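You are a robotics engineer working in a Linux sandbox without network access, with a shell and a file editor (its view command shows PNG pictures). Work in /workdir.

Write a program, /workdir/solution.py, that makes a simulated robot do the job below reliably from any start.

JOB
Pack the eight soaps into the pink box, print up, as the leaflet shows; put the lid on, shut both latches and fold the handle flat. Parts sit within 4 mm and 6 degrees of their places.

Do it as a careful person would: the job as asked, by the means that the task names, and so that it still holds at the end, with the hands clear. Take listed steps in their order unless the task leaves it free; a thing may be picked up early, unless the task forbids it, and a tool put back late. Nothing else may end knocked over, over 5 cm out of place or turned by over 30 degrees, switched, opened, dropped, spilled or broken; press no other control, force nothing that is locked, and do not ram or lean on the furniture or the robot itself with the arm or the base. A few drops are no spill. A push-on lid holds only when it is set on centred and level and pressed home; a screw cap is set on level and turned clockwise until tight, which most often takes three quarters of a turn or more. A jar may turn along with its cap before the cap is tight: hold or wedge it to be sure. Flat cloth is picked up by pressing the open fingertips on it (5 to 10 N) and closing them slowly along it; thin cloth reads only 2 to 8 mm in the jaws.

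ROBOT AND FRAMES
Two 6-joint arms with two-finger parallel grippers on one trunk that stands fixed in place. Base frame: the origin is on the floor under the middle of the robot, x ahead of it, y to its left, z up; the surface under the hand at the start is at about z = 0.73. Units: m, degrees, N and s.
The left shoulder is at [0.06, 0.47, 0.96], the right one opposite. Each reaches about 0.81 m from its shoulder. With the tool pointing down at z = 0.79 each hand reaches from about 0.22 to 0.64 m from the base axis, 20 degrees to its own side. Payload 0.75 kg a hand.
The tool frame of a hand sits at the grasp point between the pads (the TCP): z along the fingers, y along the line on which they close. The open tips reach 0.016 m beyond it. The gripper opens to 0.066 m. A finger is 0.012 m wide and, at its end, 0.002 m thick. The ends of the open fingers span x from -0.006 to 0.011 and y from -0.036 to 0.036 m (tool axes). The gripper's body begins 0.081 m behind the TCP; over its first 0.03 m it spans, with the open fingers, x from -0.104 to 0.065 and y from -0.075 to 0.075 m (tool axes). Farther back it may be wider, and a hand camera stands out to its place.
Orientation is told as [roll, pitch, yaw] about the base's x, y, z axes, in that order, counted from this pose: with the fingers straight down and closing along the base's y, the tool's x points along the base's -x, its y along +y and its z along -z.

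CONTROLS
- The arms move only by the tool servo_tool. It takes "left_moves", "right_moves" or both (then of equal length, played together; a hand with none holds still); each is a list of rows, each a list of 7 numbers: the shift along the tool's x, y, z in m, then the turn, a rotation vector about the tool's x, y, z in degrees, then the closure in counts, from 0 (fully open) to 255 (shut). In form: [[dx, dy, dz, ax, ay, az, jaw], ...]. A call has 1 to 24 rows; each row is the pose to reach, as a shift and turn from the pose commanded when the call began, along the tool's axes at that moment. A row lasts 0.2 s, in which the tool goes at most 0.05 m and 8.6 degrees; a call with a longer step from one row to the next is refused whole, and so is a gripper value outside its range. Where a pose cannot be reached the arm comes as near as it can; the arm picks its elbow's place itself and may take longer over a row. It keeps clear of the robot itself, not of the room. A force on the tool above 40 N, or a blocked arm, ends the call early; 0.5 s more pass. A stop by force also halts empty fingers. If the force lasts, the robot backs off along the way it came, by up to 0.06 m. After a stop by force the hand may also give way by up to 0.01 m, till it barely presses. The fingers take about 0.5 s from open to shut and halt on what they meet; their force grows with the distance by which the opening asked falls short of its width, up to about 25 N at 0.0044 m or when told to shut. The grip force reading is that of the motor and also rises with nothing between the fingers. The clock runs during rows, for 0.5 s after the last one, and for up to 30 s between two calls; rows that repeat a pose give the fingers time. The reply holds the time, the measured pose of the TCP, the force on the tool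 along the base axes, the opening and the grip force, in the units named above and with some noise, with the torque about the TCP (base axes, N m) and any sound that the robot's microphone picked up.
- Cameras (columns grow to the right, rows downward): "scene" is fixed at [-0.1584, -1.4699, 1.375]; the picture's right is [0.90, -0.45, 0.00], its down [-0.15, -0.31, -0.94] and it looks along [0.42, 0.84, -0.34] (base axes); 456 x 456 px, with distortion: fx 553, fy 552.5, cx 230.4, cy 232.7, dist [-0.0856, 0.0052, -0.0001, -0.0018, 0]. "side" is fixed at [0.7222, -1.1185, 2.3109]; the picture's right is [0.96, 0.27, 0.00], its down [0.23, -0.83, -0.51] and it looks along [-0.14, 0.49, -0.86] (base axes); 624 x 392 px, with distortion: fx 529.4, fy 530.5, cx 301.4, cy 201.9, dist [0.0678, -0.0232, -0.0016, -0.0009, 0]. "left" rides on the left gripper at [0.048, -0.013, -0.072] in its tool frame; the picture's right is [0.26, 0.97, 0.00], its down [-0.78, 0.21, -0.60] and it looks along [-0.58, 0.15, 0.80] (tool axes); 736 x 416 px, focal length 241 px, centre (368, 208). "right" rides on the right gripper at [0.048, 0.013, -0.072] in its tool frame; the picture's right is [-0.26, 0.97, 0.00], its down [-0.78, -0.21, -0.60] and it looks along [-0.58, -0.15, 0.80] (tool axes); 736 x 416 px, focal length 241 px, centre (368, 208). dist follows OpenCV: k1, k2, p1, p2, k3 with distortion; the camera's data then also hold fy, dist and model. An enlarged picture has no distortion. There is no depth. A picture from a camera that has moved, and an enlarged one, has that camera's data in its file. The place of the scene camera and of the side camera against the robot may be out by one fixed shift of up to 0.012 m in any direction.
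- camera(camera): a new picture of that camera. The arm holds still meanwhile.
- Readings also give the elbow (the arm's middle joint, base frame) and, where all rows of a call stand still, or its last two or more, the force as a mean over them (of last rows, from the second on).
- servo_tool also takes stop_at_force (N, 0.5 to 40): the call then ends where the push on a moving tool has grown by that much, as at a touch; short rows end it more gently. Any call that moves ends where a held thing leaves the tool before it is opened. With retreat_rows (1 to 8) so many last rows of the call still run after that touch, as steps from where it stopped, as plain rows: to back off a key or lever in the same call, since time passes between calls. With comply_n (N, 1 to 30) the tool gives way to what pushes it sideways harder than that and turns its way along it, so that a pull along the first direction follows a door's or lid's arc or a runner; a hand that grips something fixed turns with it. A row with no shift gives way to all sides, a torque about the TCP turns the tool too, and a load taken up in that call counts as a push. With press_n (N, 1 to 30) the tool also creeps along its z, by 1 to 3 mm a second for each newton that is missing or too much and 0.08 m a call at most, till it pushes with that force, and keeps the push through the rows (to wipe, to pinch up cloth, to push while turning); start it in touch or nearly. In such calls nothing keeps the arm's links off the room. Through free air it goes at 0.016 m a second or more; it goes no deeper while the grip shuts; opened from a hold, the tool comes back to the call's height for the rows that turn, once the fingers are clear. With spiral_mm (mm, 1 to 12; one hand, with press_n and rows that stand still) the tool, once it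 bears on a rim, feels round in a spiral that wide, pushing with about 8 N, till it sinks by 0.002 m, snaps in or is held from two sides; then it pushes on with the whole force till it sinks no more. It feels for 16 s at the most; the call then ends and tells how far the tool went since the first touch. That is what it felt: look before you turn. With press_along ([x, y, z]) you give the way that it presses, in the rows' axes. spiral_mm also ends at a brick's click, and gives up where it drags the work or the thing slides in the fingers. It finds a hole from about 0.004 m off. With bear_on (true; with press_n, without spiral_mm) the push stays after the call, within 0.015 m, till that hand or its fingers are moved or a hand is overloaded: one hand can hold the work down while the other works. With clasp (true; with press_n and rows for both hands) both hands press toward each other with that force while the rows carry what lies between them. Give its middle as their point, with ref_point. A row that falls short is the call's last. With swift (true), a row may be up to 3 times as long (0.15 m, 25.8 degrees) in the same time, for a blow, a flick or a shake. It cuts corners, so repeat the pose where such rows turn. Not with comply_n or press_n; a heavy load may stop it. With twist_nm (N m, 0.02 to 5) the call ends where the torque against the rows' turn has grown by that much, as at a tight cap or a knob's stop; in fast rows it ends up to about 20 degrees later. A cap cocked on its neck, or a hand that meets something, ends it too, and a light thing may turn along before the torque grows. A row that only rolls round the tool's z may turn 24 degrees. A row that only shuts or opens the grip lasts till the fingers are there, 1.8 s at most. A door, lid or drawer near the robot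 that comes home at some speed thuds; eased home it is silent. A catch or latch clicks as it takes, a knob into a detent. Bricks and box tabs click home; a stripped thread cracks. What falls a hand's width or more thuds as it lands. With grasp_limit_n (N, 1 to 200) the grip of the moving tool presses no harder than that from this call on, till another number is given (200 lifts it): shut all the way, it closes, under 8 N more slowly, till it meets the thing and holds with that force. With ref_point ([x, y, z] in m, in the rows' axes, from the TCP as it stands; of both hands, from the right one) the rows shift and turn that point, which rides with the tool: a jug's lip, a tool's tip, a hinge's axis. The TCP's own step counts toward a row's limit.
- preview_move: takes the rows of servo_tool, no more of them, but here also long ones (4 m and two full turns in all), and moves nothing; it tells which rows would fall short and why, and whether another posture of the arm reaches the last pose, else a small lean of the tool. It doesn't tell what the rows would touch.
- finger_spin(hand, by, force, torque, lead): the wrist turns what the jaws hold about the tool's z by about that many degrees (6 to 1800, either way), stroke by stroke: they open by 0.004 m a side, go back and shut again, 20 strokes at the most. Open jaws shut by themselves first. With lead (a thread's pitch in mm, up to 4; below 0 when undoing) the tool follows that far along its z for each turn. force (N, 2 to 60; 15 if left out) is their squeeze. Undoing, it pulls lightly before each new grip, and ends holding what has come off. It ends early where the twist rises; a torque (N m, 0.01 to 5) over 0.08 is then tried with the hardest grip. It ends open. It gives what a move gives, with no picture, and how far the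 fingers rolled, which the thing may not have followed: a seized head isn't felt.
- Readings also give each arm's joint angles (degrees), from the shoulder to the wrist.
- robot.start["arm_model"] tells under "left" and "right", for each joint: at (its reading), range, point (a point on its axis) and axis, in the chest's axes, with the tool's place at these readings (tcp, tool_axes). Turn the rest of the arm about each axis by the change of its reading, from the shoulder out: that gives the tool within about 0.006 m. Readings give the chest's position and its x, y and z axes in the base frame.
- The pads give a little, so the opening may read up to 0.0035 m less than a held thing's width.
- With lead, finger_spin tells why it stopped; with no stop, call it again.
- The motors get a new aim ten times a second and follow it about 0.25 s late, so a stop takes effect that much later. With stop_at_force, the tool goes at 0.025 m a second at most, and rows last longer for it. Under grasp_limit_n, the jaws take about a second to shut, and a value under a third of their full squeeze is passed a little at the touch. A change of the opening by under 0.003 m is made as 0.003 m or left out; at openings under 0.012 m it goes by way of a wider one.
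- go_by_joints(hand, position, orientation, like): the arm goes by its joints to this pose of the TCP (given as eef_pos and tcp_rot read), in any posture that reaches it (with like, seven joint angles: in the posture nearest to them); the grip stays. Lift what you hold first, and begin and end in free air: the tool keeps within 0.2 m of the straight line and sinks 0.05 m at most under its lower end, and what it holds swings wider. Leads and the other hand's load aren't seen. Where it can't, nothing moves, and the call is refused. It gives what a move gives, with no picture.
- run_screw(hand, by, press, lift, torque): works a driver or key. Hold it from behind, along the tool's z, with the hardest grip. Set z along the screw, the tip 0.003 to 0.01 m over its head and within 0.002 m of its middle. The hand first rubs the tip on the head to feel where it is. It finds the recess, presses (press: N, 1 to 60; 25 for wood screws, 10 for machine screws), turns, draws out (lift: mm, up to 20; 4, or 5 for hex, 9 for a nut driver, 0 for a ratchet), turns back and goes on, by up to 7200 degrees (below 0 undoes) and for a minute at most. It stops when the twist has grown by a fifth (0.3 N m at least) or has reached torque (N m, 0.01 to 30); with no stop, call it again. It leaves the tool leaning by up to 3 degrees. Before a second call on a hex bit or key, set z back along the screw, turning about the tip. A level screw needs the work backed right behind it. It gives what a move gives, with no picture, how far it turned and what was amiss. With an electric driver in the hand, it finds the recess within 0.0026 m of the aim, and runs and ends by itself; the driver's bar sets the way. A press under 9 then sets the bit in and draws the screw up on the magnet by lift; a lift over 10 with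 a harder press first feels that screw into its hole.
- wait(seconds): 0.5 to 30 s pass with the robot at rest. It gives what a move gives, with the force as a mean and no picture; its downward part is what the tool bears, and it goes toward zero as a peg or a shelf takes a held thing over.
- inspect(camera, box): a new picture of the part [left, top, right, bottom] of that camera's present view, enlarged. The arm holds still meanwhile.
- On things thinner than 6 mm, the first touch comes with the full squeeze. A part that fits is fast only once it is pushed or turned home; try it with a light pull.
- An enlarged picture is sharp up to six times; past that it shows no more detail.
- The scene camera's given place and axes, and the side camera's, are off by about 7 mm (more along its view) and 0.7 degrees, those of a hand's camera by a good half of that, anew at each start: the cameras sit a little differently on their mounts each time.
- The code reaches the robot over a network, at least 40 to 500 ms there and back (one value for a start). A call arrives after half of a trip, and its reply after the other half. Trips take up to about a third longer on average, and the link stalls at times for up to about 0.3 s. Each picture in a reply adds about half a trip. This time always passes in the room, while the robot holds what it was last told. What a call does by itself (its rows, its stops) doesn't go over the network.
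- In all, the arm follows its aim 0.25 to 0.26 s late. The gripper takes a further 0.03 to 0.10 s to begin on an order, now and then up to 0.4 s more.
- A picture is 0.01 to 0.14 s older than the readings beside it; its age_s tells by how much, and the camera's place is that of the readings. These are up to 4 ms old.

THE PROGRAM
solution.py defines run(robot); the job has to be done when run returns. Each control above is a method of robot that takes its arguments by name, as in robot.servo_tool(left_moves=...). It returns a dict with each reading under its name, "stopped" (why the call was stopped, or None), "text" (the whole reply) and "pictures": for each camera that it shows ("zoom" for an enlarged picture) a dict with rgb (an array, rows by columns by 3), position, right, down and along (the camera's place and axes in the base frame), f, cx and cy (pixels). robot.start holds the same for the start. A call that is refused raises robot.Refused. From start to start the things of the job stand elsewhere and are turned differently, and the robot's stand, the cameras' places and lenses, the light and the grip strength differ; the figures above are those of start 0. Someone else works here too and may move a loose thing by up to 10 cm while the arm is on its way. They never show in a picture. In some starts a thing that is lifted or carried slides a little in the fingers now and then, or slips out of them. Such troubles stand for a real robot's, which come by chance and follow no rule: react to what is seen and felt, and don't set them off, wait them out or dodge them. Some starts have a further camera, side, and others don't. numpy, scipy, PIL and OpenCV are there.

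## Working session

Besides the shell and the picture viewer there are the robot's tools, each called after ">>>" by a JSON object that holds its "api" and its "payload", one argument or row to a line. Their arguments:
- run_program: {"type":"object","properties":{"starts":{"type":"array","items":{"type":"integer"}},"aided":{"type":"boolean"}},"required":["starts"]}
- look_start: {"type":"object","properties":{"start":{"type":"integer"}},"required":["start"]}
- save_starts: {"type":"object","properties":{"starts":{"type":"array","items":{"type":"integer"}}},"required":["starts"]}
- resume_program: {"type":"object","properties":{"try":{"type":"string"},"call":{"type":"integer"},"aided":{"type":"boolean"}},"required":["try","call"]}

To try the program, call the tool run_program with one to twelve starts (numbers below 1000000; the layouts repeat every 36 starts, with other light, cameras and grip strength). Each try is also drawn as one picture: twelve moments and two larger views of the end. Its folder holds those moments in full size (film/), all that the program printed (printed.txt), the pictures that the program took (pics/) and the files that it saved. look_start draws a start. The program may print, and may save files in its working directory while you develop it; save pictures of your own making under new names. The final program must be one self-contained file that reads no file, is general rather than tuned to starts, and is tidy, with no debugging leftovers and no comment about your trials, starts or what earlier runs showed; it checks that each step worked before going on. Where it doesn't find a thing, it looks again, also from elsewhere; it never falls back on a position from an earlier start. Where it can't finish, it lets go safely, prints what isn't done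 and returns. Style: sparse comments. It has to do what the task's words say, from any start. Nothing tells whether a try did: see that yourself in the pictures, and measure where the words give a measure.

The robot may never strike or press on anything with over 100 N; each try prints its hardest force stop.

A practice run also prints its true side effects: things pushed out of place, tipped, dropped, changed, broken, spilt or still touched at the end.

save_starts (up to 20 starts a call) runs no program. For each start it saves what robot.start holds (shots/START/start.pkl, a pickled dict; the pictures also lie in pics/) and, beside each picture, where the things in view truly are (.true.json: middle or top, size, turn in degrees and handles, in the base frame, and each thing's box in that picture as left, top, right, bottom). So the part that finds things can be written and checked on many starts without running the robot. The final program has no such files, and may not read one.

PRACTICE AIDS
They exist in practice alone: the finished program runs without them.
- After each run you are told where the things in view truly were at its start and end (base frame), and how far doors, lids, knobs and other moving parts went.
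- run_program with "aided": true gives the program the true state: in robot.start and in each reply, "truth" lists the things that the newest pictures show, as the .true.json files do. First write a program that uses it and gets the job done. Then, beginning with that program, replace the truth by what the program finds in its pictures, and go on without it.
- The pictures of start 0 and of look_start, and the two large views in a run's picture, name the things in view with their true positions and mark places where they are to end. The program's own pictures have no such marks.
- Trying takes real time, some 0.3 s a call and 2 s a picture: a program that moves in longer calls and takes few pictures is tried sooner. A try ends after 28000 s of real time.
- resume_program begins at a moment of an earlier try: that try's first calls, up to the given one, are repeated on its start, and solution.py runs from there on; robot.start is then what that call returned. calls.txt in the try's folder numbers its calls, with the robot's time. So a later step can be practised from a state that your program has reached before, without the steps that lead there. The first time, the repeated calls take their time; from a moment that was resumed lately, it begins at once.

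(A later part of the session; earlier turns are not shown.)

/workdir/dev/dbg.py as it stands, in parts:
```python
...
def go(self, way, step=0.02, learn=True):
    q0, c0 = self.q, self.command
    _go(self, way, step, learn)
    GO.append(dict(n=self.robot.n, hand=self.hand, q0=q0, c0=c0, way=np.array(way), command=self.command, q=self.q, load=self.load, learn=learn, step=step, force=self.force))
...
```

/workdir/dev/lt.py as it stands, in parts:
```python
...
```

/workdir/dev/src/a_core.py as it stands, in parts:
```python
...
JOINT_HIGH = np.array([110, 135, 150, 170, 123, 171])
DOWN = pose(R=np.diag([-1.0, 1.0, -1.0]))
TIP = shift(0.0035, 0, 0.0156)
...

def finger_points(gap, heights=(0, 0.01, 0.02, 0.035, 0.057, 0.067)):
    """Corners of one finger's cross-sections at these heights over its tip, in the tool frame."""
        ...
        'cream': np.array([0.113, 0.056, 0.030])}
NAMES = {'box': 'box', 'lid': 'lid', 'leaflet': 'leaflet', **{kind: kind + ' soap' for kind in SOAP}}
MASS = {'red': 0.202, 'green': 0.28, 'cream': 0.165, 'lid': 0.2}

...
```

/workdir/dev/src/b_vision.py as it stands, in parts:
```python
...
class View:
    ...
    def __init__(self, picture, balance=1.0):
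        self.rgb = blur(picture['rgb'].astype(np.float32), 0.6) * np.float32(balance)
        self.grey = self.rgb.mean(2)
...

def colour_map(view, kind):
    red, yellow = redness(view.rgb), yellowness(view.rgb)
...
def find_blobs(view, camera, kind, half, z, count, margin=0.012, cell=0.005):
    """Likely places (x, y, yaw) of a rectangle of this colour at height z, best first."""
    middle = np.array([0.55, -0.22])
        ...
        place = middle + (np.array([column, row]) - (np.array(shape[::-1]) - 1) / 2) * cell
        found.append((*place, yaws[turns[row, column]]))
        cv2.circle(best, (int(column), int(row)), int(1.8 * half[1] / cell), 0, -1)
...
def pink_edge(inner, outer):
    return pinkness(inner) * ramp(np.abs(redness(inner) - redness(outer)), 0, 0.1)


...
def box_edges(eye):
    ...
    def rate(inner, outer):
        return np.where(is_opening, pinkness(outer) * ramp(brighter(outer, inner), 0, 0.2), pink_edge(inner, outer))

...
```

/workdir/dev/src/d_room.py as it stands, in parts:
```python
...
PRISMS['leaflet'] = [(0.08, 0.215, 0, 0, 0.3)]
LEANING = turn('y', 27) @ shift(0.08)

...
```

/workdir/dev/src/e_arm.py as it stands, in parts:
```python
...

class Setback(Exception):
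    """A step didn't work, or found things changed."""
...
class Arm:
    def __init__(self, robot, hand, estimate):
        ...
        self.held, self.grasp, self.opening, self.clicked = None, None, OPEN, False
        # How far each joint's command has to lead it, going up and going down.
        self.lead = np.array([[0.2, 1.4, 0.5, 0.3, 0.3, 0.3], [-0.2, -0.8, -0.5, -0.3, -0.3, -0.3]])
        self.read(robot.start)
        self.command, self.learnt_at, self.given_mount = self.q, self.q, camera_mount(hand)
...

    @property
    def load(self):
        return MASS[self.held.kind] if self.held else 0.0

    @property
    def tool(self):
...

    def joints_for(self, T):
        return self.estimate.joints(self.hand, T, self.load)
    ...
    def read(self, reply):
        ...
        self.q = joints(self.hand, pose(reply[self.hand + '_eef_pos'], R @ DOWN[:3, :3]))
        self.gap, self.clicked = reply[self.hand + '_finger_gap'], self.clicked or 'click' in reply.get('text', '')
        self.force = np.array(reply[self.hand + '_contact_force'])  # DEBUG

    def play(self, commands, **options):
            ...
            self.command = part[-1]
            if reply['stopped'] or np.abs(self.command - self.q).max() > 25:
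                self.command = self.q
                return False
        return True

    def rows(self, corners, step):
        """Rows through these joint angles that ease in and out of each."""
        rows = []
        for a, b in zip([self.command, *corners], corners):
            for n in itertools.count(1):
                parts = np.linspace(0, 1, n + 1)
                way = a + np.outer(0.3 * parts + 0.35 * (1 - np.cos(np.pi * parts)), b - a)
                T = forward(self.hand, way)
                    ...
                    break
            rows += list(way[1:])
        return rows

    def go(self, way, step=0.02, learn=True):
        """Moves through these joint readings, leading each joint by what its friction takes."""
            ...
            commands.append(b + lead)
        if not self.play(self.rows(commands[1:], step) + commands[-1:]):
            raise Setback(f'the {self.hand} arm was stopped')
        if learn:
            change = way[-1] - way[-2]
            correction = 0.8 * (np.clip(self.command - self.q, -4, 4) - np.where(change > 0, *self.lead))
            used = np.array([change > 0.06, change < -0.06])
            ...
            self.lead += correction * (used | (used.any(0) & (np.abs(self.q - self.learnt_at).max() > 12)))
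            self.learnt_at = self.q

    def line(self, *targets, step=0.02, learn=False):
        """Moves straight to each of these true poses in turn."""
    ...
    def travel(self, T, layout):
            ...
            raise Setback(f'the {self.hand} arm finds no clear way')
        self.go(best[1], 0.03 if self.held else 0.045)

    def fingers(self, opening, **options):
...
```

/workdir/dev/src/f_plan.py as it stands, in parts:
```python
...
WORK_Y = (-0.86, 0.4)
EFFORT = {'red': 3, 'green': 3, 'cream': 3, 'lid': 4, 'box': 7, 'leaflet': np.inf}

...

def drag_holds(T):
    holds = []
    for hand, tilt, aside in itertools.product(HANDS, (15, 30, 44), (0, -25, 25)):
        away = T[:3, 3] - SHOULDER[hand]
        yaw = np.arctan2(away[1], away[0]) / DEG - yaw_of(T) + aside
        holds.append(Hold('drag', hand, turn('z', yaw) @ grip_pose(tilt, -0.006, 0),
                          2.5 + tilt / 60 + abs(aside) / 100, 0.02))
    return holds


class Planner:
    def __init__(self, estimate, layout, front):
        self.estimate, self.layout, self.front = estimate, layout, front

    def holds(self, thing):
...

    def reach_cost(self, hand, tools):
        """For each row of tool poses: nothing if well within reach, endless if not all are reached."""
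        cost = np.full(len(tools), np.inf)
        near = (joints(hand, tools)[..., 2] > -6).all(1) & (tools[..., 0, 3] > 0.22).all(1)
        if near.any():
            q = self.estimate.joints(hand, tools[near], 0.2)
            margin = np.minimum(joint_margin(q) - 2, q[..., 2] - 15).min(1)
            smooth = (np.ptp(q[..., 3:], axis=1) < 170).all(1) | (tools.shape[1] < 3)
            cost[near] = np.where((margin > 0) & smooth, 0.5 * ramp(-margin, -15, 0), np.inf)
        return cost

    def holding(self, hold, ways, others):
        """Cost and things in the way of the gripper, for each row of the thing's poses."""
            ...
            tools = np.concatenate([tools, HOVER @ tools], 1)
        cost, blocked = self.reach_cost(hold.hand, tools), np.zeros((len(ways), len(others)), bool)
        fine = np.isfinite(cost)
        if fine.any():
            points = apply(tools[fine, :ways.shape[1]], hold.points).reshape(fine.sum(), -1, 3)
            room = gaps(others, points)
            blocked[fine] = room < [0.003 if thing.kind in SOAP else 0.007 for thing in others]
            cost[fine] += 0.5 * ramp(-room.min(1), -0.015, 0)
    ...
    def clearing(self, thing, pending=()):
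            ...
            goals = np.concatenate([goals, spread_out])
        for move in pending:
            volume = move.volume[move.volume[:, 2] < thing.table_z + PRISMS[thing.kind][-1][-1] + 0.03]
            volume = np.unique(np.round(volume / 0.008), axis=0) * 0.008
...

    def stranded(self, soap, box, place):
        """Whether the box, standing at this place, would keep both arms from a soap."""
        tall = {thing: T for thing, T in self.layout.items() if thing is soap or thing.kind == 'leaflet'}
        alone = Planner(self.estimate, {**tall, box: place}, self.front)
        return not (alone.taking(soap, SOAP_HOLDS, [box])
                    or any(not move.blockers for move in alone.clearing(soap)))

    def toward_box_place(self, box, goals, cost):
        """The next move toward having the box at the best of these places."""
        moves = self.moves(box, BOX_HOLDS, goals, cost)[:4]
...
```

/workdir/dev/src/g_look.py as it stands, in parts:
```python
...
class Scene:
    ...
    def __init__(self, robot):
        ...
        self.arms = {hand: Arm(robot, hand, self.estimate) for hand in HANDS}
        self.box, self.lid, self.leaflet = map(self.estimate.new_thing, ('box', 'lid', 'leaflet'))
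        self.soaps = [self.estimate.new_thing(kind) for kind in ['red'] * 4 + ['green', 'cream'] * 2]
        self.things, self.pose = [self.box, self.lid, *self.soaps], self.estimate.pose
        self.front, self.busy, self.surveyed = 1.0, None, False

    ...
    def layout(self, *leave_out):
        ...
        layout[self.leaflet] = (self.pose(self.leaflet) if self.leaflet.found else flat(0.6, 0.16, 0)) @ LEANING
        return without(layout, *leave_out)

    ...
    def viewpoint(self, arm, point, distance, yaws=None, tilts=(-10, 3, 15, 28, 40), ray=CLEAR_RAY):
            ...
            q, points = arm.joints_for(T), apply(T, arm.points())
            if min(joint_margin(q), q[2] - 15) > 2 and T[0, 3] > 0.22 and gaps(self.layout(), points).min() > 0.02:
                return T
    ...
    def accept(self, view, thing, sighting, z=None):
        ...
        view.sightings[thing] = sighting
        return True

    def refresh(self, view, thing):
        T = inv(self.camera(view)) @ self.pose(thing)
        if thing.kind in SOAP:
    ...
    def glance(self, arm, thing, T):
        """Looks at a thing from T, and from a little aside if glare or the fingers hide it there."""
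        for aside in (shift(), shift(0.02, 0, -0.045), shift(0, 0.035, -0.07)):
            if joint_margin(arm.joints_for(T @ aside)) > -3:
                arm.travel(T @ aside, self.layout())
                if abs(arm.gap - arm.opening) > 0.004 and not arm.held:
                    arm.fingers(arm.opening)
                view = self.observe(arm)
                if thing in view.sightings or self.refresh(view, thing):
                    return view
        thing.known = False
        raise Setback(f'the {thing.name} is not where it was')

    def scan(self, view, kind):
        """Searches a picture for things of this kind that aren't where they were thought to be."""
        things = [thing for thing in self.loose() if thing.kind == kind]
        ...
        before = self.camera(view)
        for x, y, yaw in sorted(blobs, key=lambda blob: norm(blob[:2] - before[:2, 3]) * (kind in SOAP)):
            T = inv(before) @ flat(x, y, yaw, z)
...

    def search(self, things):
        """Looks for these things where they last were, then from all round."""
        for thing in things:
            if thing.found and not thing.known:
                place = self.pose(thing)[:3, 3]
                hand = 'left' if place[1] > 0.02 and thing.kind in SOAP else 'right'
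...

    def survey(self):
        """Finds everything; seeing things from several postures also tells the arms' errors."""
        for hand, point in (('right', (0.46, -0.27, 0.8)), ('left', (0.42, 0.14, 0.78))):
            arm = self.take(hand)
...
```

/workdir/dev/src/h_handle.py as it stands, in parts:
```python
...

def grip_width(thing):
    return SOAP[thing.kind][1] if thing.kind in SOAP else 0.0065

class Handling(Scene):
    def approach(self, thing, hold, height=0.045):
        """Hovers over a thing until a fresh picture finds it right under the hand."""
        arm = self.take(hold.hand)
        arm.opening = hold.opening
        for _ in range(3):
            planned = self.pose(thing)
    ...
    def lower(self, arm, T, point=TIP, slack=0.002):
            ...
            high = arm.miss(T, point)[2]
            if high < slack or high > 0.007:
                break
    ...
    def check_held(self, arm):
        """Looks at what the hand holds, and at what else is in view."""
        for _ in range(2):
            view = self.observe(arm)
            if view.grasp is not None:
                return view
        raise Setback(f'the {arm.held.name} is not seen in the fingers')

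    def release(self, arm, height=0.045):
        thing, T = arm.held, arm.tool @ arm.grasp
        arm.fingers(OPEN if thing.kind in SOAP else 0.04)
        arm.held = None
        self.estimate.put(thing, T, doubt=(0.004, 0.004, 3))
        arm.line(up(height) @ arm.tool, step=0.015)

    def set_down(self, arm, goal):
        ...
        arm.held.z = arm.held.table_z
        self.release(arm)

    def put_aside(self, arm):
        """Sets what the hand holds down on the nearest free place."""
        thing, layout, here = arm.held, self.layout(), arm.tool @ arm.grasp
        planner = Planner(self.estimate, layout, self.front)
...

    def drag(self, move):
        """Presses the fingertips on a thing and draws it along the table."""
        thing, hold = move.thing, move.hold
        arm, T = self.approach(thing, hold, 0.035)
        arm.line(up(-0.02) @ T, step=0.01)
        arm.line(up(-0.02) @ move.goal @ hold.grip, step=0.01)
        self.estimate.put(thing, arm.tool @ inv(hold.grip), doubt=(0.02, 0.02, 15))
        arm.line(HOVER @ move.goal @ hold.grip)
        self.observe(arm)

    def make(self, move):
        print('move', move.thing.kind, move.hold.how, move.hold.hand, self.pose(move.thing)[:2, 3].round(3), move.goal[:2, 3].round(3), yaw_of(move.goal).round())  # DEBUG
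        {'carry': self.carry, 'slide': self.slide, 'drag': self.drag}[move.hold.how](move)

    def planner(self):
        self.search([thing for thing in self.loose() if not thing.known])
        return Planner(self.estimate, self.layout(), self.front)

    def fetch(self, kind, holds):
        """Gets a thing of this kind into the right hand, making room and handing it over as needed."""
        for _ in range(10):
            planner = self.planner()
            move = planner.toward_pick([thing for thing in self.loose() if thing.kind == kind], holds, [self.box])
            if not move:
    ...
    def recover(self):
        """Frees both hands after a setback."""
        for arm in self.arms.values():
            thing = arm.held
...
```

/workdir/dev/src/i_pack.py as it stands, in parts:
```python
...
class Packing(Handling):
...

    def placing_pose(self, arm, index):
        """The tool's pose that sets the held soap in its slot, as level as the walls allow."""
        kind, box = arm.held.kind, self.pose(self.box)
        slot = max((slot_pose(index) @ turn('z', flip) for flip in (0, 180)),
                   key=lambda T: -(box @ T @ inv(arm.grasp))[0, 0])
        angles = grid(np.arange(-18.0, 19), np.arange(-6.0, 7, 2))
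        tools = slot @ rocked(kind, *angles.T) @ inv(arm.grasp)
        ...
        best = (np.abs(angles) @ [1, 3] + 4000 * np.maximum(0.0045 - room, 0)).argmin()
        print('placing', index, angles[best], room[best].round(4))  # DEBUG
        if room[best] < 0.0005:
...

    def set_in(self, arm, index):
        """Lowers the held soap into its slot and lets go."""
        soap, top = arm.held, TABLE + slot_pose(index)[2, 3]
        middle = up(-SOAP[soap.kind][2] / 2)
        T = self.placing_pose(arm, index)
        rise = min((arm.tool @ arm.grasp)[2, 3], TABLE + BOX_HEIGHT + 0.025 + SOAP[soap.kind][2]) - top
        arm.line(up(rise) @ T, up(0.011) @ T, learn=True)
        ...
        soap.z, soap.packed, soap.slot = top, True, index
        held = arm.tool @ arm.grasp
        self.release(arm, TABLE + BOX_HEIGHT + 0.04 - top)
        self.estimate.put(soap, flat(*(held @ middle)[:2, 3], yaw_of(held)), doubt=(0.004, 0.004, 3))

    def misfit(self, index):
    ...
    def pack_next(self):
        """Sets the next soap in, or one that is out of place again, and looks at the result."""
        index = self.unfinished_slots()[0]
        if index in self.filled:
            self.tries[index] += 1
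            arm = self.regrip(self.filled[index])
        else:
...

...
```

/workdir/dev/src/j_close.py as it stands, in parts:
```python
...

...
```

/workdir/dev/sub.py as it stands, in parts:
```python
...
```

View /workdir/pics/m.png

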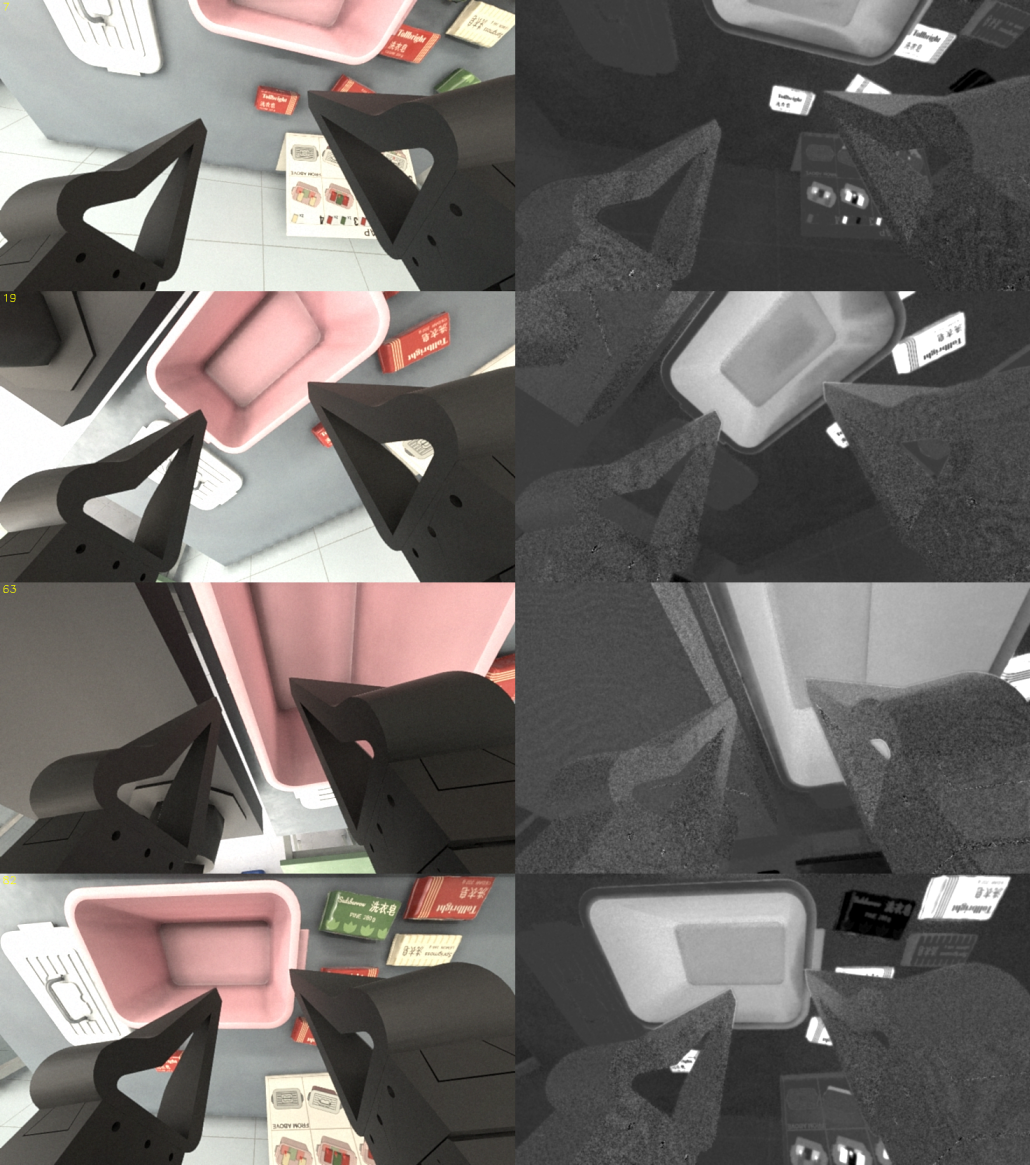

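```bash
cd /workdir/dev && cp -r src src_022 && cat > ed1.py <<'E'
from sub import *
sub('src/a_core.py',
("NAMES = {'box': 'box', 'lid': 'lid', 'leaflet': 'leaflet', **{kind: kind + ' soap' for kind in SOAP}}\n",
 "NAMES = {kind: kind + ' soap' * (kind in SOAP) for kind in (*SOAP, 'box', 'lid', 'leaflet', 'platform')}\n"),
("def finger_points(", '''def bearing_down(hand, q):
    """How far each joint's command has to lead it for the tool to press down with one newton."""
    extra = np.zeros(q.shape)
    extra[..., 1:5] = (gravity_torques(hand, q, 1 / 9.8) - gravity_torques(hand, q, 0)) / STIFFNESS
    return extra


def finger_points('''),
("DOWN = pose(", "STIFFNESS = np.array([3.3, 3.3, 0.65, 0.65])  # N m a degree, from the upper arm to the wrist bend\nDOWN = pose("))
sub('src/b_vision.py',
("self.rgb = blur(picture['rgb'].astype(np.float32), 0.6) * np.float32(balance)",
 "self.rgb = blur(np.minimum(picture['rgb'] * (balance / np.min(balance)), 255).astype(np.float32), 0.6)"),
("def colour_map(", '''def washed_out(rgb):
    return ramp(rgb[..., 0], 240, 250)


def colour_map('''),
('"""Likely places (x, y, yaw) of a rectangle', '"""Likely places (x, y, yaw, score) of a rectangle'),
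("found.append((*place, yaws[turns[row, column]]))", "found.append((*place, yaws[turns[row, column]], best.max()))"),
("    return pinkness(inner) * ramp(np.abs(redness(inner) - redness(outer)), 0, 0.1)\n",
 "    return pinkness(inner) * ramp(np.abs(redness(inner) - redness(outer)), 0, 0.1)\n"),
("        return np.where(is_opening, pinkness(outer) * ramp(brighter(outer, inner), 0, 0.2), pink_edge(inner, outer))",
 """        return np.where(is_opening, np.maximum(pinkness(outer), washed_out(outer)) * ramp(brighter(outer, inner), 0, 0.2),
                        np.maximum(pink_edge(inner, outer), washed_out(inner) * ramp(brighter(inner, outer), 0, 0.25)))"""))
sub('src/d_room.py',
("LEANING =", "PRISMS['platform'] = [(0.165, 0.65, 0, 0.83, 0.93)]\nLEANING ="))
span('src/e_arm.py', "        # How far each joint's command has to lead it", "        self.read(robot.start)",
"""        self.lead, self.adrift = LEAD.copy(), False
""")
sub('src/e_arm.py',
("class Setback(", """# How far each joint's command has to lead it, going up and going down, and how much that varies.
LEAD = np.array([[0.2, 1.6, 0.5, 0.1, 0.2, 0.4], [-0.2, -0.6, -0.4, -0.5, -0.3, -0.1]])
LEAD_RANGE = np.array([1.1, 1.5, 1.3, 1.5, 1.0, 1.3])


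class Setback("""),
("""        self.gap, self.clicked = reply[self.hand + '_finger_gap'], self.clicked or 'click' in reply.get('text', '')
        self.force = np.array(reply[self.hand + '_contact_force'])  # DEBUG
""", """        self.gap, self.posture = reply[self.hand + '_finger_gap'], reply[self.hand + '_joint angles']
        self.force = np.array(reply[self.hand + '_contact_force'])
        self.clicked |= 'click' in reply.get('text', '')
        self.adrift |= 'out of reach' in reply.get('text', '')
"""),
("    def joints_for(self, T):", """    @property
    def pressed(self):
        return norm(self.force) > 15

    def joints_for(self, T):"""),
("""            if reply['stopped'] or np.abs(self.command - self.q).max() > 25:
                self.command = self.q
                return False
        return True
""", """            if reply['stopped'] or np.abs(self.command - self.q).max() > 25:
                self.command = self.q
                raise Setback(f'the {self.hand} arm was stopped')

    def take_bearings(self):
        \"\"\"Rows count from the commanded pose, which is no longer known once a row has fallen short.\"\"\"
        T = forward(self.hand, self.q)
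        angles = Rotation.from_matrix((T @ DOWN)[:3, :3]).as_euler('xyz', degrees=True)
        self.command, self.adrift = self.q, False
        self.read(self.robot.go_by_joints(hand=self.hand, position=T[:3, 3].tolist(), orientation=angles.tolist(),
                                          like=list(self.posture)))
"""),
("    def rows(self, corners, step):", "    def rows(self, corners, step, dwell=False):"),
("""        rows = []
        for a, b in zip([self.command""", """        rows, corners = [], np.clip(corners, JOINT_LOW + [0, 1, 0, 0, 0, 0], JOINT_HIGH + 2)
        for a, b in zip([self.command"""),
("""            rows += list(way[1:])
        return rows
""", """            rows += list(way[1:]) + [b] * dwell
        return rows + [b] * (not dwell)
"""),
("def go(self, way, step=0.02, learn=True):", "def go(self, way, step=0.02, learn=True, dwell=False):"),
("""        if not self.play(self.rows(commands[1:], step) + commands[-1:]):
            raise Setback(f'the {self.hand} arm was stopped')
        if learn:
""", """        self.play(self.rows(commands[1:], step, dwell))
        if learn and not (self.pressed or self.adrift):
"""),
("0.8 * (np.clip(self.command - self.q, -4, 4) - np.where", "0.8 * (self.command - self.q - np.where"),
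("            self.learnt_at = self.q\n\n", """            self.lead, self.learnt_at = np.clip(self.lead, LEAD - LEAD_RANGE, LEAD + LEAD_RANGE), self.q

    def press(self, T, force):
        \"\"\"Moves to a pose on a surface, bearing down on it with this force.\"\"\"
        q = self.joints_for(T)
        extra = force * bearing_down(self.hand, q)
        rising = np.where(np.abs(q - self.q) > 1, q > self.q, extra > 0)
        self.play(self.rows([q + extra + np.where(rising, *self.lead)], 0.01))

"""),
("""                return True
            wanted""", """                return True
            if self.pressed:
                break
            wanted"""),
("        self.go(best[1], 0.03 if self.held else 0.045)\n", """        if self.adrift:
            self.take_bearings()
        self.go(best[1], 0.03 if self.held else 0.045, dwell=True)
"""))
sub('src/f_plan.py',
("'leaflet': np.inf}", "'leaflet': np.inf, 'platform': np.inf}\nELBOW_ROOM = {'box': 0.018, 'lid': 0.008, 'leaflet': 0.01, 'platform': 0.004, **dict.fromkeys(SOAP, 0.003)}"),
("room < [0.003 if thing.kind in SOAP else 0.007 for thing in others]", "room < [ELBOW_ROOM[thing.kind] for thing in others]"),
("""    def __init__(self, estimate, layout, front):
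        self.estimate, self.layout, self.front = estimate, layout, front
""", """    def __init__(self, estimate, layout, front, failures=()):
        self.estimate, self.layout, self.front, self.failures = estimate, layout, front, failures
"""),
("    def reach_cost(self, hand, tools):", "    def reach_cost(self, hand, tools, lowest):"),
("(joints(hand, tools)[..., 2] > -6).all(1) & (tools[..., 0, 3] > 0.22).all(1)", "(joints(hand, tools)[..., 2] > -6).all(1)"),
("margin = np.minimum(joint_margin(q) - 2, q[..., 2] - 15).min(1)", "margin = np.min([joint_margin(q) - 2, q[..., 1] - lowest, q[..., 2] - 15], (0, 2))"),
("""0.5 * ramp(-margin, -15, 0), np.inf)
""", """0.5 * ramp(-margin, -15, 0), np.inf)
        for T in self.failures:
            cost += 1.5 * (norm(tools[:, 0] - T).max(1) < 0.2) * (norm(tools[:, 0, :3, 3] - T[:3, 3]) < 0.015)
"""),
("        cost, blocked = self.reach_cost(hold.hand, tools), np.zeros((len(ways), len(others)), bool)\n        fine = np.isfinite(cost)\n",
 "        cost = self.reach_cost(hold.hand, tools, 13 if hold.how == 'drag' else 10)\n        fine, blocked = np.isfinite(cost), np.zeros((len(ways), len(others)), bool)\n"),
("""        for move in pending:
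            volume =""", """        for move in (move for move in pending if move.thing is not thing):
            volume ="""))
span('src/f_plan.py', "def drag_holds(T):", "class Planner:", '''def drag_holds(T):
    """Fingertips on a soap's top: leaning away from the shoulder, and nearer its end, for a far one."""
    holds = []
    for hand in HANDS:
        away = T[:3, 3] - SHOULDER[hand]
        heading, near_end = np.arctan2(away[1], away[0]) / DEG, -np.sign(away @ T[:3, 0])
        leans = [(-10, 0, 0)] + [(tilt, heading + aside, along) for aside in (0, -25, 25)
                                 for tilt, along in ((15, 0), (30, 0), (42, 0.012), (52, 0.028))]
        holds += [Hold('drag', hand, shift(near_end * along) @ turn('z', yaw - yaw_of(T)) @ grip_pose(tilt, -0.004, 0),
                       2.5 + abs(tilt) / 60 + abs(yaw - heading) / 100, 0.02) for tilt, yaw, along in leans]
    return holds


''')
span('src/f_plan.py', "    def stranded(", "    def toward_box_place(", '''    def stranded(self, soap, box, place):
        """Whether the box, standing at this place, would keep both arms from a soap."""
        fixed = {thing: T for thing, T in self.layout.items() if thing is soap or EFFORT[thing.kind] == np.inf}
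        then, now = (Planner(self.estimate, {**fixed, box: T}, self.front) for T in (place, self.layout[box]))
        if then.taking(soap, SOAP_HOLDS, [box]):
            return False
        return bool(now.taking(soap, SOAP_HOLDS, [box])) or all(move.blockers for move in then.clearing(soap))

''')
sub('src/g_look.py',
("        self.box, self.lid, self.leaflet = map(self.estimate.new_thing, ('box', 'lid', 'leaflet'))\n",
 "        self.box, self.lid, self.leaflet, self.platform = map(self.estimate.new_thing, ('box', 'lid', 'leaflet', 'platform'))\n"),
("self.front, self.busy, self.surveyed = 1.0, None, False", "self.front, self.busy, self.surveyed, self.patches = 1.0, None, False, []"),
("        return without(layout, *leave_out)", "        return without({**layout, self.platform: np.eye(4)}, *leave_out)"),
("> 2 and T[0, 3] > 0.22 and gaps", "> 2 and gaps"),
("""        for aside in (shift(), shift(0.02, 0, -0.045), shift(0, 0.035, -0.07)):
            if joint_margin(arm.joints_for(T @ aside)) > -3:
                arm.travel(T @ aside, self.layout())
""", """        for aside in T @ pose([(0, 0, 0), (0.03, 0, -0.04), (0.02, 0.035, -0.075), (0.02, -0.035, -0.075)]):
            room = gaps(self.layout(), apply(np.stack([aside, T]), arm.points())).min(1)
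            if joint_margin(arm.joints_for(aside)) > -3 and room[0] >= min(room[1], 0.015):
                arm.travel(aside, self.layout())
"""),
("""        for x, y, yaw in sorted(blobs""", """        self.patches += [(score, kind, (x, y)) for x, y, _, score in blobs if score > 0.25]
        for x, y, yaw, _ in sorted(blobs"""),
("(('right', (0.46, -0.27, 0.8)), ('left'", "(('right', (0.42, -0.27, 0.82)), ('left'"))
span('src/g_look.py', "    def search(self, things):", "    def survey(self):", '''    def look_round(self, thing, place, sides=3):
        """Looks for a thing at a place from one side after the other, since glare can hide it."""
        point = np.array([*place, thing.table_z + TOPS[self.shape(thing)][2]])
        hands = sorted(HANDS, key=lambda hand: norm(SHOULDER[hand] - point) - 0.1 * (hand == self.busy))
        for hand, tilts in [(hands[0], (0, 12, 25, 40)), (hands[0], (38, 25)), (hands[1], (10, 25, 40))][:sides]:
            if not thing.known:
                with contextlib.suppress(NoViewpoint):
                    T = self.viewpoint(self.arms[hand], point, 0.27 if thing.kind in SOAP else 0.33, None, tilts)
                    self.take(hand).travel(T, self.layout())
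                    self.observe(self.arms[hand])

    def unexplained(self, kinds, visited):
        """Patches of colour, best first, that lie at no known thing and have not been visited."""
        known = {thing: T for thing, T in self.layout().items() if thing.known or thing is self.leaflet}
        return [(kind, place) for _, kind, place in sorted(self.patches, reverse=True)
                if kind in kinds and 0.18 < place[0] < 0.75 and all(norm(np.subtract(place, other)) > 0.06 for other in visited)
                and gaps(known, np.array([[*place, TABLE + 0.02]])).min() > 0.012]

    def search(self, things):
        """Looks for these things where they last were, at patches of their colour, and from all round."""
        for thing in things:
            if thing.found:
                self.look_round(thing, self.pose(thing)[:2, 3], 1)
        lookouts, visited = list(itertools.product((False, True), LOOKOUTS)), []
        while missing := {thing.kind: thing for thing in things if not thing.known}:
            patches = self.unexplained(missing, visited)
            if patches and len(visited) < 3 + (2 * len(LOOKOUTS) - len(lookouts)) // 2:
                kind, place = patches[0]
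                visited.append(place)
                if all(thing.known == was for thing, was in [(thing, thing.known) for thing in things]):
                    self.look_round(missing[kind], place)
            elif lookouts:
                again, (hand, x, y) = lookouts.pop(0)
                self.look_at(self.take(hand), (x + 0.06 * again, y, TABLE + 0.03), 0.36, None if again else SQUARE[hand])
            else:
                raise Setback('not found: ' + ', '.join(thing.name for thing in missing.values()))
        self.patches = [patch for patch in self.patches if not self.surveyed]

''')
E
python ed1.py && echo ok
```

```text
ok
```

```bash
cd /workdir/dev && cat > ed2.py <<'E'
from sub import *
span('src/g_look.py', "    def look_round(", "    def unexplained(", '''    def look_round(self, thing, place, sides=3):
        """Looks for a thing of this kind at a place from one side after the other, since glare can hide it."""
        point = np.array([*place, thing.table_z + TOPS[self.shape(thing)][2]])
        hands = sorted(HANDS, key=lambda hand: norm(SHOULDER[hand] - point) - 0.1 * (hand == self.busy))
        missing = [other for other in self.things if other.kind == thing.kind and not other.known]
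        for hand, tilts in [(hands[0], (0, 12, 25, 40)), (hands[0], (38, 25)), (hands[1], (10, 25, 40))][:sides]:
            try:
                T = self.viewpoint(self.arms[hand], point, 0.27 if thing.kind in SOAP else 0.33, None, tilts)
            except Setback:
                continue
            self.take(hand).travel(T, self.layout())
            self.observe(self.arms[hand])
            if any(other.known for other in missing):
                return

''')
sub('src/g_look.py',
("            if thing.found:\n                self.look_round", "            if thing.found and not thing.known:\n                self.look_round"),
("""                if all(thing.known == was for thing, was in [(thing, thing.known) for thing in things]):
                    self.look_round(missing[kind], place)
""", "                self.look_round(missing[kind], place)\n"),
("        self.patches = [patch for patch in self.patches if not self.surveyed]\n", "        if all(thing.known for thing in self.loose()):\n            self.patches = []\n"))
sub('src/h_handle.py',
("class Handling(Scene):\n", """class Handling(Scene):
    def __init__(self, robot):
        super().__init__(robot)
        self.attempted, self.failures = [], []

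"""),
("""        arm.opening = hold.opening
        for _ in range(3):""", """        arm.opening, self.attempted = hold.opening, [self.pose(thing) @ hold.grip]
        for _ in range(3):"""),
("if high < slack or high > 0.007:", "if high < slack or high > 0.007 or arm.pressed:"),
("""        for _ in range(2):
            view = self.observe(arm)
            if view.grasp is not None:
                return view
        raise Setback(f'the {arm.held.name} is not seen in the fingers')
""", """        view = self.observe(arm)
        if view.grasp is None:
            arm.fingers(0)
            if not -0.005 < arm.gap - grip_width(arm.held) < 0.003:
                raise Setback(f'the {arm.held.name} has slipped')
            view = self.observe(arm)
        return view
"""),
("return Planner(self.estimate, self.layout(), self.front)\n\n    def fetch", "return Planner(self.estimate, self.layout(), self.front, self.failures)\n\n    def fetch"),
("""        \"\"\"Frees both hands after a setback.\"\"\"
""", """        \"\"\"Frees both hands after a setback; the hold that was last tried is avoided from now on.\"\"\"
        self.failures, self.attempted = self.failures + self.attempted, []
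"""),
("""    def release(self, arm, height=0.045):
        thing, T = arm.held, arm.tool @ arm.grasp
        arm.fingers(OPEN if thing.kind in SOAP else 0.04)
        arm.held = None
        self.estimate.put(thing, T, doubt=(0.004, 0.004, 3))
        arm.line(up(height) @ arm.tool, step=0.015)
""", """    def release(self, arm):
        thing, T = arm.held, arm.tool @ arm.grasp
        arm.fingers(OPEN if thing.kind in SOAP else 0.04)
        arm.held = None
        middle = apply(T, [[0, 0, (TABLE - thing.table_z) / 2]])[0]
        self.estimate.put(thing, flat(*middle[:2], yaw_of(T)), doubt=(0.004, 0.004, 3))
"""),
("""        self.release(arm)

    def put_aside""", """        self.release(arm)
        arm.line(HOVER @ arm.tool, step=0.015)

    def put_aside"""))
span('src/h_handle.py', "    def drag(self, move):", "    def make(self, move):", '''    def drag(self, move):
        """Presses the fingertips on a thing and draws it along the table."""
        thing, hold = move.thing, move.hold
        arm, T = self.approach(thing, hold, 0.035)
        arm.line(up(0.012) @ T, learn=True)
        arm.press(T, DRAG_FORCE / 2)
        arm.press(up(arm.miss(T)[2]) @ T, DRAG_FORCE)
        start, way = self.pose(thing), (move.goal @ hold.grip - T)[:3, 3] * [1, 1, 0]
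        steps, height = int(norm(way) / 0.04) + 1, arm.miss(T)[2]
        print('pressing', (arm.miss(T) * 1000).round(1), arm.force, arm.q.round(), (arm.command - arm.q).round(1))  # DEBUG
        for part in np.arange(1, steps + 1) / steps:
            arm.press(up(height) @ pose(part * way + 0.006 * unit(way)) @ T, DRAG_FORCE)
            print('dragging', (arm.miss(T) * 1000).round(1), arm.force)  # DEBUG
            if arm.miss(T)[2] < height - 0.008:
                break
            height = arm.miss(T)[2]
            self.estimate.put(thing, pose(arm.miss(T)) @ start, doubt=(0.02, 0.02, 15))
        arm.line(HOVER @ up(height - arm.miss(T)[2]) @ arm.tool)
        self.glance(arm, thing, arm.tool)
        if (self.pose(thing) - start)[:3, 3] @ unit(way) < 0.3 * norm(way):
            raise Setback(f'the {thing.name} does not follow the fingers')

''')
sub('src/h_handle.py', ("def grip_width(", "DRAG_FORCE = 14\n\n\ndef grip_width("))
sub('src/i_pack.py',
("""    def placing_pose(self, arm, index):
        \"\"\"The tool's pose that sets the held soap in its slot, as level as the walls allow.\"\"\"
        kind, box = arm.held.kind, self.pose(self.box)
        slot = max((slot_pose(index) @ turn('z', flip) for flip in (0, 180)),
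                   key=lambda T: -(box @ T @ inv(arm.grasp))[0, 0])
""", """    def placing_pose(self, arm, slot):
        \"\"\"The tool's pose that sets the held soap in this slot, as level as the walls allow.\"\"\"
        kind, box = arm.held.kind, self.pose(self.box)
        slot = max((slot, slot @ turn('z', 180)), key=lambda T: -(box @ T @ inv(arm.grasp))[0, 0])
"""),
("print('placing', index, angles", "print('placing', angles"),
("""    def set_in(self, arm, index):
        \"\"\"Lowers the held soap into its slot and lets go.\"\"\"
        soap, top = arm.held, TABLE + slot_pose(index)[2, 3]
""", """    def set_in(self, arm, index, slot):
        \"\"\"Lowers the held soap to this place in the box and lets go.\"\"\"
        soap, top = arm.held, TABLE + slot[2, 3]
"""),
("        T = self.placing_pose(arm, index)\n        rise", "        T = self.placing_pose(arm, slot)\n        rise"),
("                T = self.placing_pose(arm, index)\n", "                T = self.placing_pose(arm, slot)\n"),
("""        held = arm.tool @ arm.grasp
        self.release(arm, TABLE + BOX_HEIGHT + 0.04 - top)
        self.estimate.put(soap, flat(*(held @ middle)[:2, 3], yaw_of(held)), doubt=(0.004, 0.004, 3))
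""", """        self.release(arm)
        # Seen from here and then from above with the rim, the soap tells the arm's error deep in the box.
        self.observe(arm)
        arm.line(up(TABLE + BOX_HEIGHT + 0.04 - top) @ arm.tool, step=0.015)
"""),
("""        index = self.unfinished_slots()[0]
        if index in self.filled:
            self.tries[index] += 1
""", """        index = self.unfinished_slots()[0]
        slot = slot_pose(index)
        if index in self.filled:
            self.tries[index] += 1
"""),
("""            self.look_in_box(arm, 0.19)
        self.set_in(arm, index)
""", """            self.look_in_box(arm, 0.19)
            if not self.filled:
                # Nothing guides the hand in the empty box, so the first soap goes by way of its middle.
                slot[0, 3], self.tries[index] = 0, -1
        self.set_in(arm, index, slot)
"""))
sub('src/j_close.py',
("        self.release(arm, 0.06)\n", "        self.release(arm)\n        arm.line(up(0.06) @ arm.tool, step=0.015)\n"),
("[(-14, 28), (nudge - 7, 28)]", "[(-21, 28), (nudge - 7, 28)]"),
("[(-14, 28), (0, 27), (12, 21), (22, 12)]", "[(-21, 28), (0, 27), (12, 21), (22, 12)]"),
("def push_handle(self, arm, side, path, settle=False):", "def push_handle(self, arm, side, path):"))
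sub('src/k_run.py', ("                setbacks = 0\n                checkpoint", "                setbacks, self.attempted = 0, []\n                checkpoint"))
sub('dbg.py', ("def go(self, way, step=0.02, learn=True):", "def go(self, way, step=0.02, learn=True, dwell=False):"), ("_go(self, way, step, learn)", "_go(self, way, step, learn, dwell)"))
sub('t_plan.py', ("    return E,L,front\n", "    L[E.new_thing('platform')]=np.eye(4)\n    return E,L,front\n"))
E
python ed2.py && python build.py && (cd /workdir/dev; (timeout 560 python t_plan.py $(seq 0 2 35) > /tmp/p0.txt 2>&1 &) ; timeout 560 python t_plan.py $(seq 1 2 35) > /tmp/p1.txt 2>&1; sleep 5; sort -n /tmp/p0.txt /tmp/p1.txt)
```

```text
0 True 31s b:sR(0.48,-0.28,98) R! r:cL R! g:cL G! r:cL R! r:dL R! g:cR G! c:cL C! c:dL c:cL C!
1 True 37s r:cR b:sR(0.42,-0.26,-82) R! r:cR R! g:cL G! r:cL R! r:cL R! g:cL G! c:cL C! c:cL C!
2 True 28s b:sR(0.50,-0.22,-82) R! r:cL R! g:cL G! r:cL R! r:cL R! g:dR G! c:cL C! c:dL c:cL C!
3 True 47s b:sR(0.39,-0.27,-60) r:cR b:sR(0.42,-0.28,-82) R! r:cR R! G! r:cL R! r:cR R! g:cL G! c:cL C! c:cL C!
4 True 29s R! r:cL R! G! r:cL R! r:dL R! g:cL G! c:cL C! c:dL C!
5 True 39s b:sR(0.46,-0.28,98) R! r:cL R! g:cL G! r:cL R! r:cL R! g:cL G! c:cL C! c:dL C!
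6 True 19s R! r:cL R! G! r:cL R! r:cL R! g:cL G! c:cL C! c:cL C!
7 True 55s b:sR(0.55,-0.34,-30) g:cR b:sR(0.44,-0.28,98) R! r:cL R! G! r:cL R! r:dR r:cR R! g:cL G! c:cL C! c:cL C!
8 True 19s R! r:cL R! G! r:cR R! r:cL R! g:cL G! c:cL C! c:cL C!
9 True 31s r:cR b:sR(0.46,-0.30,98) R! R! g:cL G! r:cL R! r:cL R! g:cR G! c:cL C! c:cL C!
10 True 32s r:cR b:sR(0.44,-0.28,98) R! r:cL R! g:cL G! r:cL R! r:cL R! g:cR G! c:cL C! c:dL c:cL C!
11 True 53s r:cR g:cR r:cR r:dR b:sR(0.44,-0.30,-82) R! g:cL r:cL R! g:cL G! r:cR R! c:cL r:dR r:cL R! g:cL G! c:cL C! c:dL c:cL C!
12 True 19s r:cR b:sR(0.44,-0.26,-82) R! R! G! r:cL R! r:cL R! g:cL G! c:cL C! c:cL C!
13 True 61s b:sR(0.42,-0.26,-82) r:cL R! r:cL R! g:cL G! r:dL r:cL R! r:dL r:cL R! g:cL G! C! c:cL C!
14 True 62s r:cR r:cR b:sR(0.44,-0.28,98) R! r:cL R! g:cL G! r:cL R! r:dL r:cL R! g:cR G! c:cL C! c:cL C!
15 True 32s r:cR b:sR(0.44,-0.26,-82) R! R! G! r:cL R! r:dL r:cL R! g:cL G! c:cL C! c:dL c:cL C!
16 True 38s b:sR(0.44,-0.28,98) R! R! g:cL G! r:cL R! r:dL r:cL R! g:cR G! c:cL C! c:cL C!
17 True 44s b:sR(0.44,-0.26,-17) c:cR c:cR r:cR b:sR(0.44,-0.26,-82) R! r:cL R! G! r:cR R! r:cL R! g:cL G! C! c:cL C!
18 True 37s r:cR b:sR(0.42,-0.26,98) R! R! g:cL G! r:cL R! r:cL R! g:dL G! c:cL C! c:cL C!
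19 True 27s b:sR(0.44,-0.26,-82) g:cL r:cL R! r:cL R! g:cL G! r:dL R! l:cR(0.58,-0.67,114) r:dR R! g:cL G! c:cL C! c:dL c:cL C!
20 True 32s b:sR(0.44,-0.26,-82) R! r:cL R! G! r:cL R! r:cR R! g:cL G! c:cL C! c:cL C!
21 True 21s r:cR b:sR(0.44,-0.26,98) R! R! G! r:cL R! r:cL R! g:cL G! c:cL C! c:cL C!
22 True 45s r:cR c:cR b:sR(0.44,-0.28,98) r:cL R! r:cL R! G! r:cR R! r:cL R! g:cL G! c:cL C! c:cL C!
23 True 26s b:sR(0.41,-0.25,81) r:cL R! r:cL R! G! r:cL R! r:dR R! g:cL G! c:cL C! c:dL c:cL C!
24 True 23s g:cR b:sR(0.44,-0.26,98) R! r:cL R! g:cR G! r:cL R! r:cL R! g:cL G! C! c:cL C!
25 True 25s b:sR(0.44,-0.26,-82) r:cL R! r:cL R! G! r:cL R! r:cR R! g:cL G! c:cL C! c:cL C!
26 True 44s b:sR(0.48,-0.28,98) R! r:cL R! g:cL G! r:cL R! r:dL R! g:cR G! c:cL C! c:dL C!
27 True 33s b:sR(0.35,-0.31,-83) r:dR b:sR(0.42,-0.26,-82) R! r:cL R! g:cL G! r:cL R! r:cL R! g:cL G! c:cL C! c:cL C!
28 True 50s b:sR(0.45,-0.22,-116) g:cR r:dR b:sR(0.44,-0.26,-82) R! r:cL R! G! r:cL R! r:dL R! g:cL G! c:cL C! c:dL c:cL C!
29 True 22s b:sR(0.44,-0.26,98) R! r:cL R! G! r:cL R! r:cL R! g:cL G! c:cL C! c:cL C!
30 True 33s b:sR(0.39,-0.26,-62) b:sR(0.42,-0.26,-82) r:cL R! r:cL R! G! r:cL R! r:cR R! g:cL G! c:cL C! c:cL C!
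```

```bash
cd /workdir/dev && (timeout 300 python t_plan.py 31 33 35 > /tmp/p0.txt 2>&1 &) ; timeout 300 python t_plan.py 32 34; cat > t39.py <<'E'
from lg import *
from replay import true_box
L=load('022_start107')
for n,e in L.items():
    if n>115: break
    v=view(e); B=flat(.334,-.237,92); T=inv(e['cam'])@B
    P=v.project(apply(T,FACE['box'])); part=(sample(v.free,P)>.99).mean()
    if part<.2 or norm(T[:3,3])>.7: continue
    bl=find_blobs(v,e['cam'],'box',RIM_OUT[:2],TABLE+.14,2,.03); r=[]
    for x,y,yaw,sc in bl:
        s=see_outline(v,inv(e['cam'])@flat(x,y,yaw),box_edges,(24,16,12,8,6,4,3,3),0); r.append((round(x,2),round(y,2),float(yaw),round(float(sc),2),s and round(float(s.match),2)))
    s=see_outline(v,search_outline(v,T,box_edges),box_edges,match=0)
    print(n,e['hand'][0],round(part,2),s and (round(s.match,2),(e['cam']@s.T)[:3,3].round(3)),r)
E
python t39.py | sed 's/np.float64//g'; sleep 45; cat /tmp/p0.txt
```

```text
32 True 27s b:sR(0.44,-0.28,98) R! r:cL R! G! r:cL R! r:dL R! g:cL G! c:cL C! c:cL C!
34 True 39s b:sR(0.40,-0.22,-90) r:cL R! r:cL R! g:cL G! r:cL R! r:dL R! g:dL G! c:cL C! c:cL C!
7 r 0.4 ((1.0), array([ 0.339, -0.234,  0.726])) []
17 r 0.8 ((0.74), array([ 0.326, -0.233,  0.73 ])) [((0.34), (-0.24), 90.0, 0.51, 0.88), ((0.36), (-0.07), 75.0, 0.19, 0.15)]
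19 r 0.6 ((0.98), array([ 0.332, -0.237,  0.734])) [((0.34), (-0.24), 90.0, 0.43, 0.98), ((0.34), (-0.4), 90.0, 0.17, 0.15)]
22 r 0.55 ((0.99), array([ 0.33 , -0.237,  0.733])) [((0.33), (-0.22), 90.0, 0.41, 0.99)]
32 l 0.2 ((1.0), array([ 0.333, -0.244,  0.726])) []
36 l 0.45 ((0.98), array([ 0.333, -0.242,  0.728])) [((0.34), (-0.22), 97.5, 0.16, 0.98)]
41 r 0.7 ((1.0), array([ 0.332, -0.239,  0.731])) [((0.34), (-0.24), 90.0, 0.5, 1.0), ((0.34), (-0.06), 90.0, 0.18, 0.36)]
60 r 0.3 ((0.92), array([ 0.333, -0.236,  0.734])) [((0.34), (-0.25), 90.0, 0.16, 0.9)]
63 r 0.35 ((0.93), array([ 0.335, -0.237,  0.733])) [((0.34), (-0.26), 90.0, 0.19, 0.93)]
66 r 0.35 ((0.96), array([ 0.334, -0.238,  0.733])) [((0.34), (-0.25), 90.0, 0.24, 0.96)]
69 r 0.4 ((0.95), array([ 0.333, -0.239,  0.733])) [((0.34), (-0.24), 90.0, 0.29, 0.95)]
71 r 0.55 ((1.0), array([ 0.333, -0.24 ,  0.732])) [((0.34), (-0.24), 90.0, 0.45, 1.0), ((0.35), (-0.06), 82.5, 0.16, 0.35)]
82 r 0.75 ((0.89), array([ 0.333, -0.239,  0.732])) [((0.34), (-0.24), 90.0, 0.49, 0.89), ((0.37), (-0.07), 75.0, 0.17, 0.12)]
84 r 0.4 ((0.95), array([ 0.332, -0.236,  0.733])) [((0.34), (-0.24), 90.0, 0.16, 0.95)]
103 r 0.5 ((0.97), array([ 0.332, -0.238,  0.732])) [((0.34), (-0.22), 90.0, 0.3, 0.97)]
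115 r 0.55 ((1.0), array([ 0.333, -0.239,  0.732])) [((0.34), (-0.24), 90.0, 0.44, 1.0), ((0.34), (-0.06), 90.0, 0.16, 0.36)]
31 True 30s c:cR b:sR(0.40,-0.22,98) g:cR r:cL R! r:cL R! G! r:cL R! r:dL r:cL R! g:cL G! c:cL C! c:cL C!
33 True 53s r:cR r:cR b:sR(0.44,-0.28,98) R! R! G! r:cL R! r:dL R! g:cL G! c:cL C! c:dL C!
35 True 23s r:cR b:sR(0.42,-0.26,-82) R! R! G! r:cL R! r:dL R! g:cL G! c:cL C! c:cL C!
```

```bash
cd /workdir/dev && python lt.py 022_start110 520 620 | cut -c1-130 | head -50
```

```text
   [521] l sees  lost:b
   [524] r sees  lost:b tip in lid [-1.2  2.  34.6] [0.3 0.5 0.1]
   [526] r sees  lost:b tip in lid [-1.2  2.  34.7] [0.3 0.6 0.1]
   [528] r sees  lost:b tip in lid [-1.1  1.9 34.7] [0.3 0.5 0.2]
   [530] r sees  lost:b tip in lid [-1.2  1.9 34.8] [0.3 0.5 0.1]
   [532] r sees  lost:b tip in lid [-1.1  2.  34.8] [0.3 0.5 0.1]
   [535] r sees  lost:b tip in lid [-1.1  2.  34.8] [0.3 0.5 0.1]
Setback: not found: box
   [538] r sees  lost:b tip in lid [-1.1  2.  34.8] [0.3 0.5 0.1]
   [541] r sees  lost:b tip in lid [-1.1  1.9 34.8] [0.3 0.5 0.1]
   [550] r sees b0.92 g0.91 c0.92
   [552] r sees b0.91 g0.89 c0.95
   [556] r sees
   [562] r sees   tip in lid [ 5.3 -3.  35.7] [-0.1 -3.5  0.1]
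   [567] r sees   tip in lid [ 5.2 -3.3 35.7] [-0.1 -3.5  0.1]
   [572] r sees   tip in lid [ 5.1 -2.4 35.6] [ 0.1 -3.5  0. ]
   [578] r sees   tip in lid [  8.7 -10.3  35.1] [-1.2 -5.9  0.1]
lid [ -2.1   0.9 150.1] 1.9132421365785837 [ 4.8  2.  15. ]
Setback: the lid does not go down
   [582] r sees  lost:b tip in lid [ 8.7 -9.2 35.1] [-1.1 -5.9  0.2]
Setback: the right arm finds no clear way
   [585] r sees  lost:b tip in lid [ 8.7 -9.2 35.1] [-1.1 -5.9  0.2]
Setback: the right arm finds no clear way
   [588] r sees  lost:b tip in lid [ 8.7 -9.1 35.1] [-1.1 -5.9  0.2]
Setback: the right arm finds no clear way
   [590] r sees  lost:b tip in lid [ 8.6 -9.1 35. ] [-1.1 -5.8  0.3]
   [593] l sees  lost:b
   [595] l sees  lost:b
   [597] l sees  lost:b
   [600] r sees  lost:b tip in lid [ 8.6 -7.7 34.8] [-0.8 -5.8  0.2]
   [602] r sees  lost:b tip in lid [ 8.6 -7.8 34.8] [-0.9 -5.8  0.2]
   [604] r sees  lost:b tip in lid [ 8.5 -7.9 34.8] [-0.9 -5.8  0.2]
   [606] r sees  lost:b tip in lid [ 8.6 -7.7 34.8] [-0.8 -5.8  0.2]
   [608] r sees  lost:b tip in lid [ 8.6 -7.6 34.8] [-0.8 -5.8  0.2]
   [610] r sees  lost:b tip in lid [ 8.6 -7.5 34.7] [-0.8 -5.8  0.3]
   [613] l sees  lost:b
   [615] l sees  lost:b
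   [617] l sees  lost:b
   [620] r sees  lost:b tip in lid [ 8.5 -6.7 34.5] [-0.7 -5.8  0.2]
```

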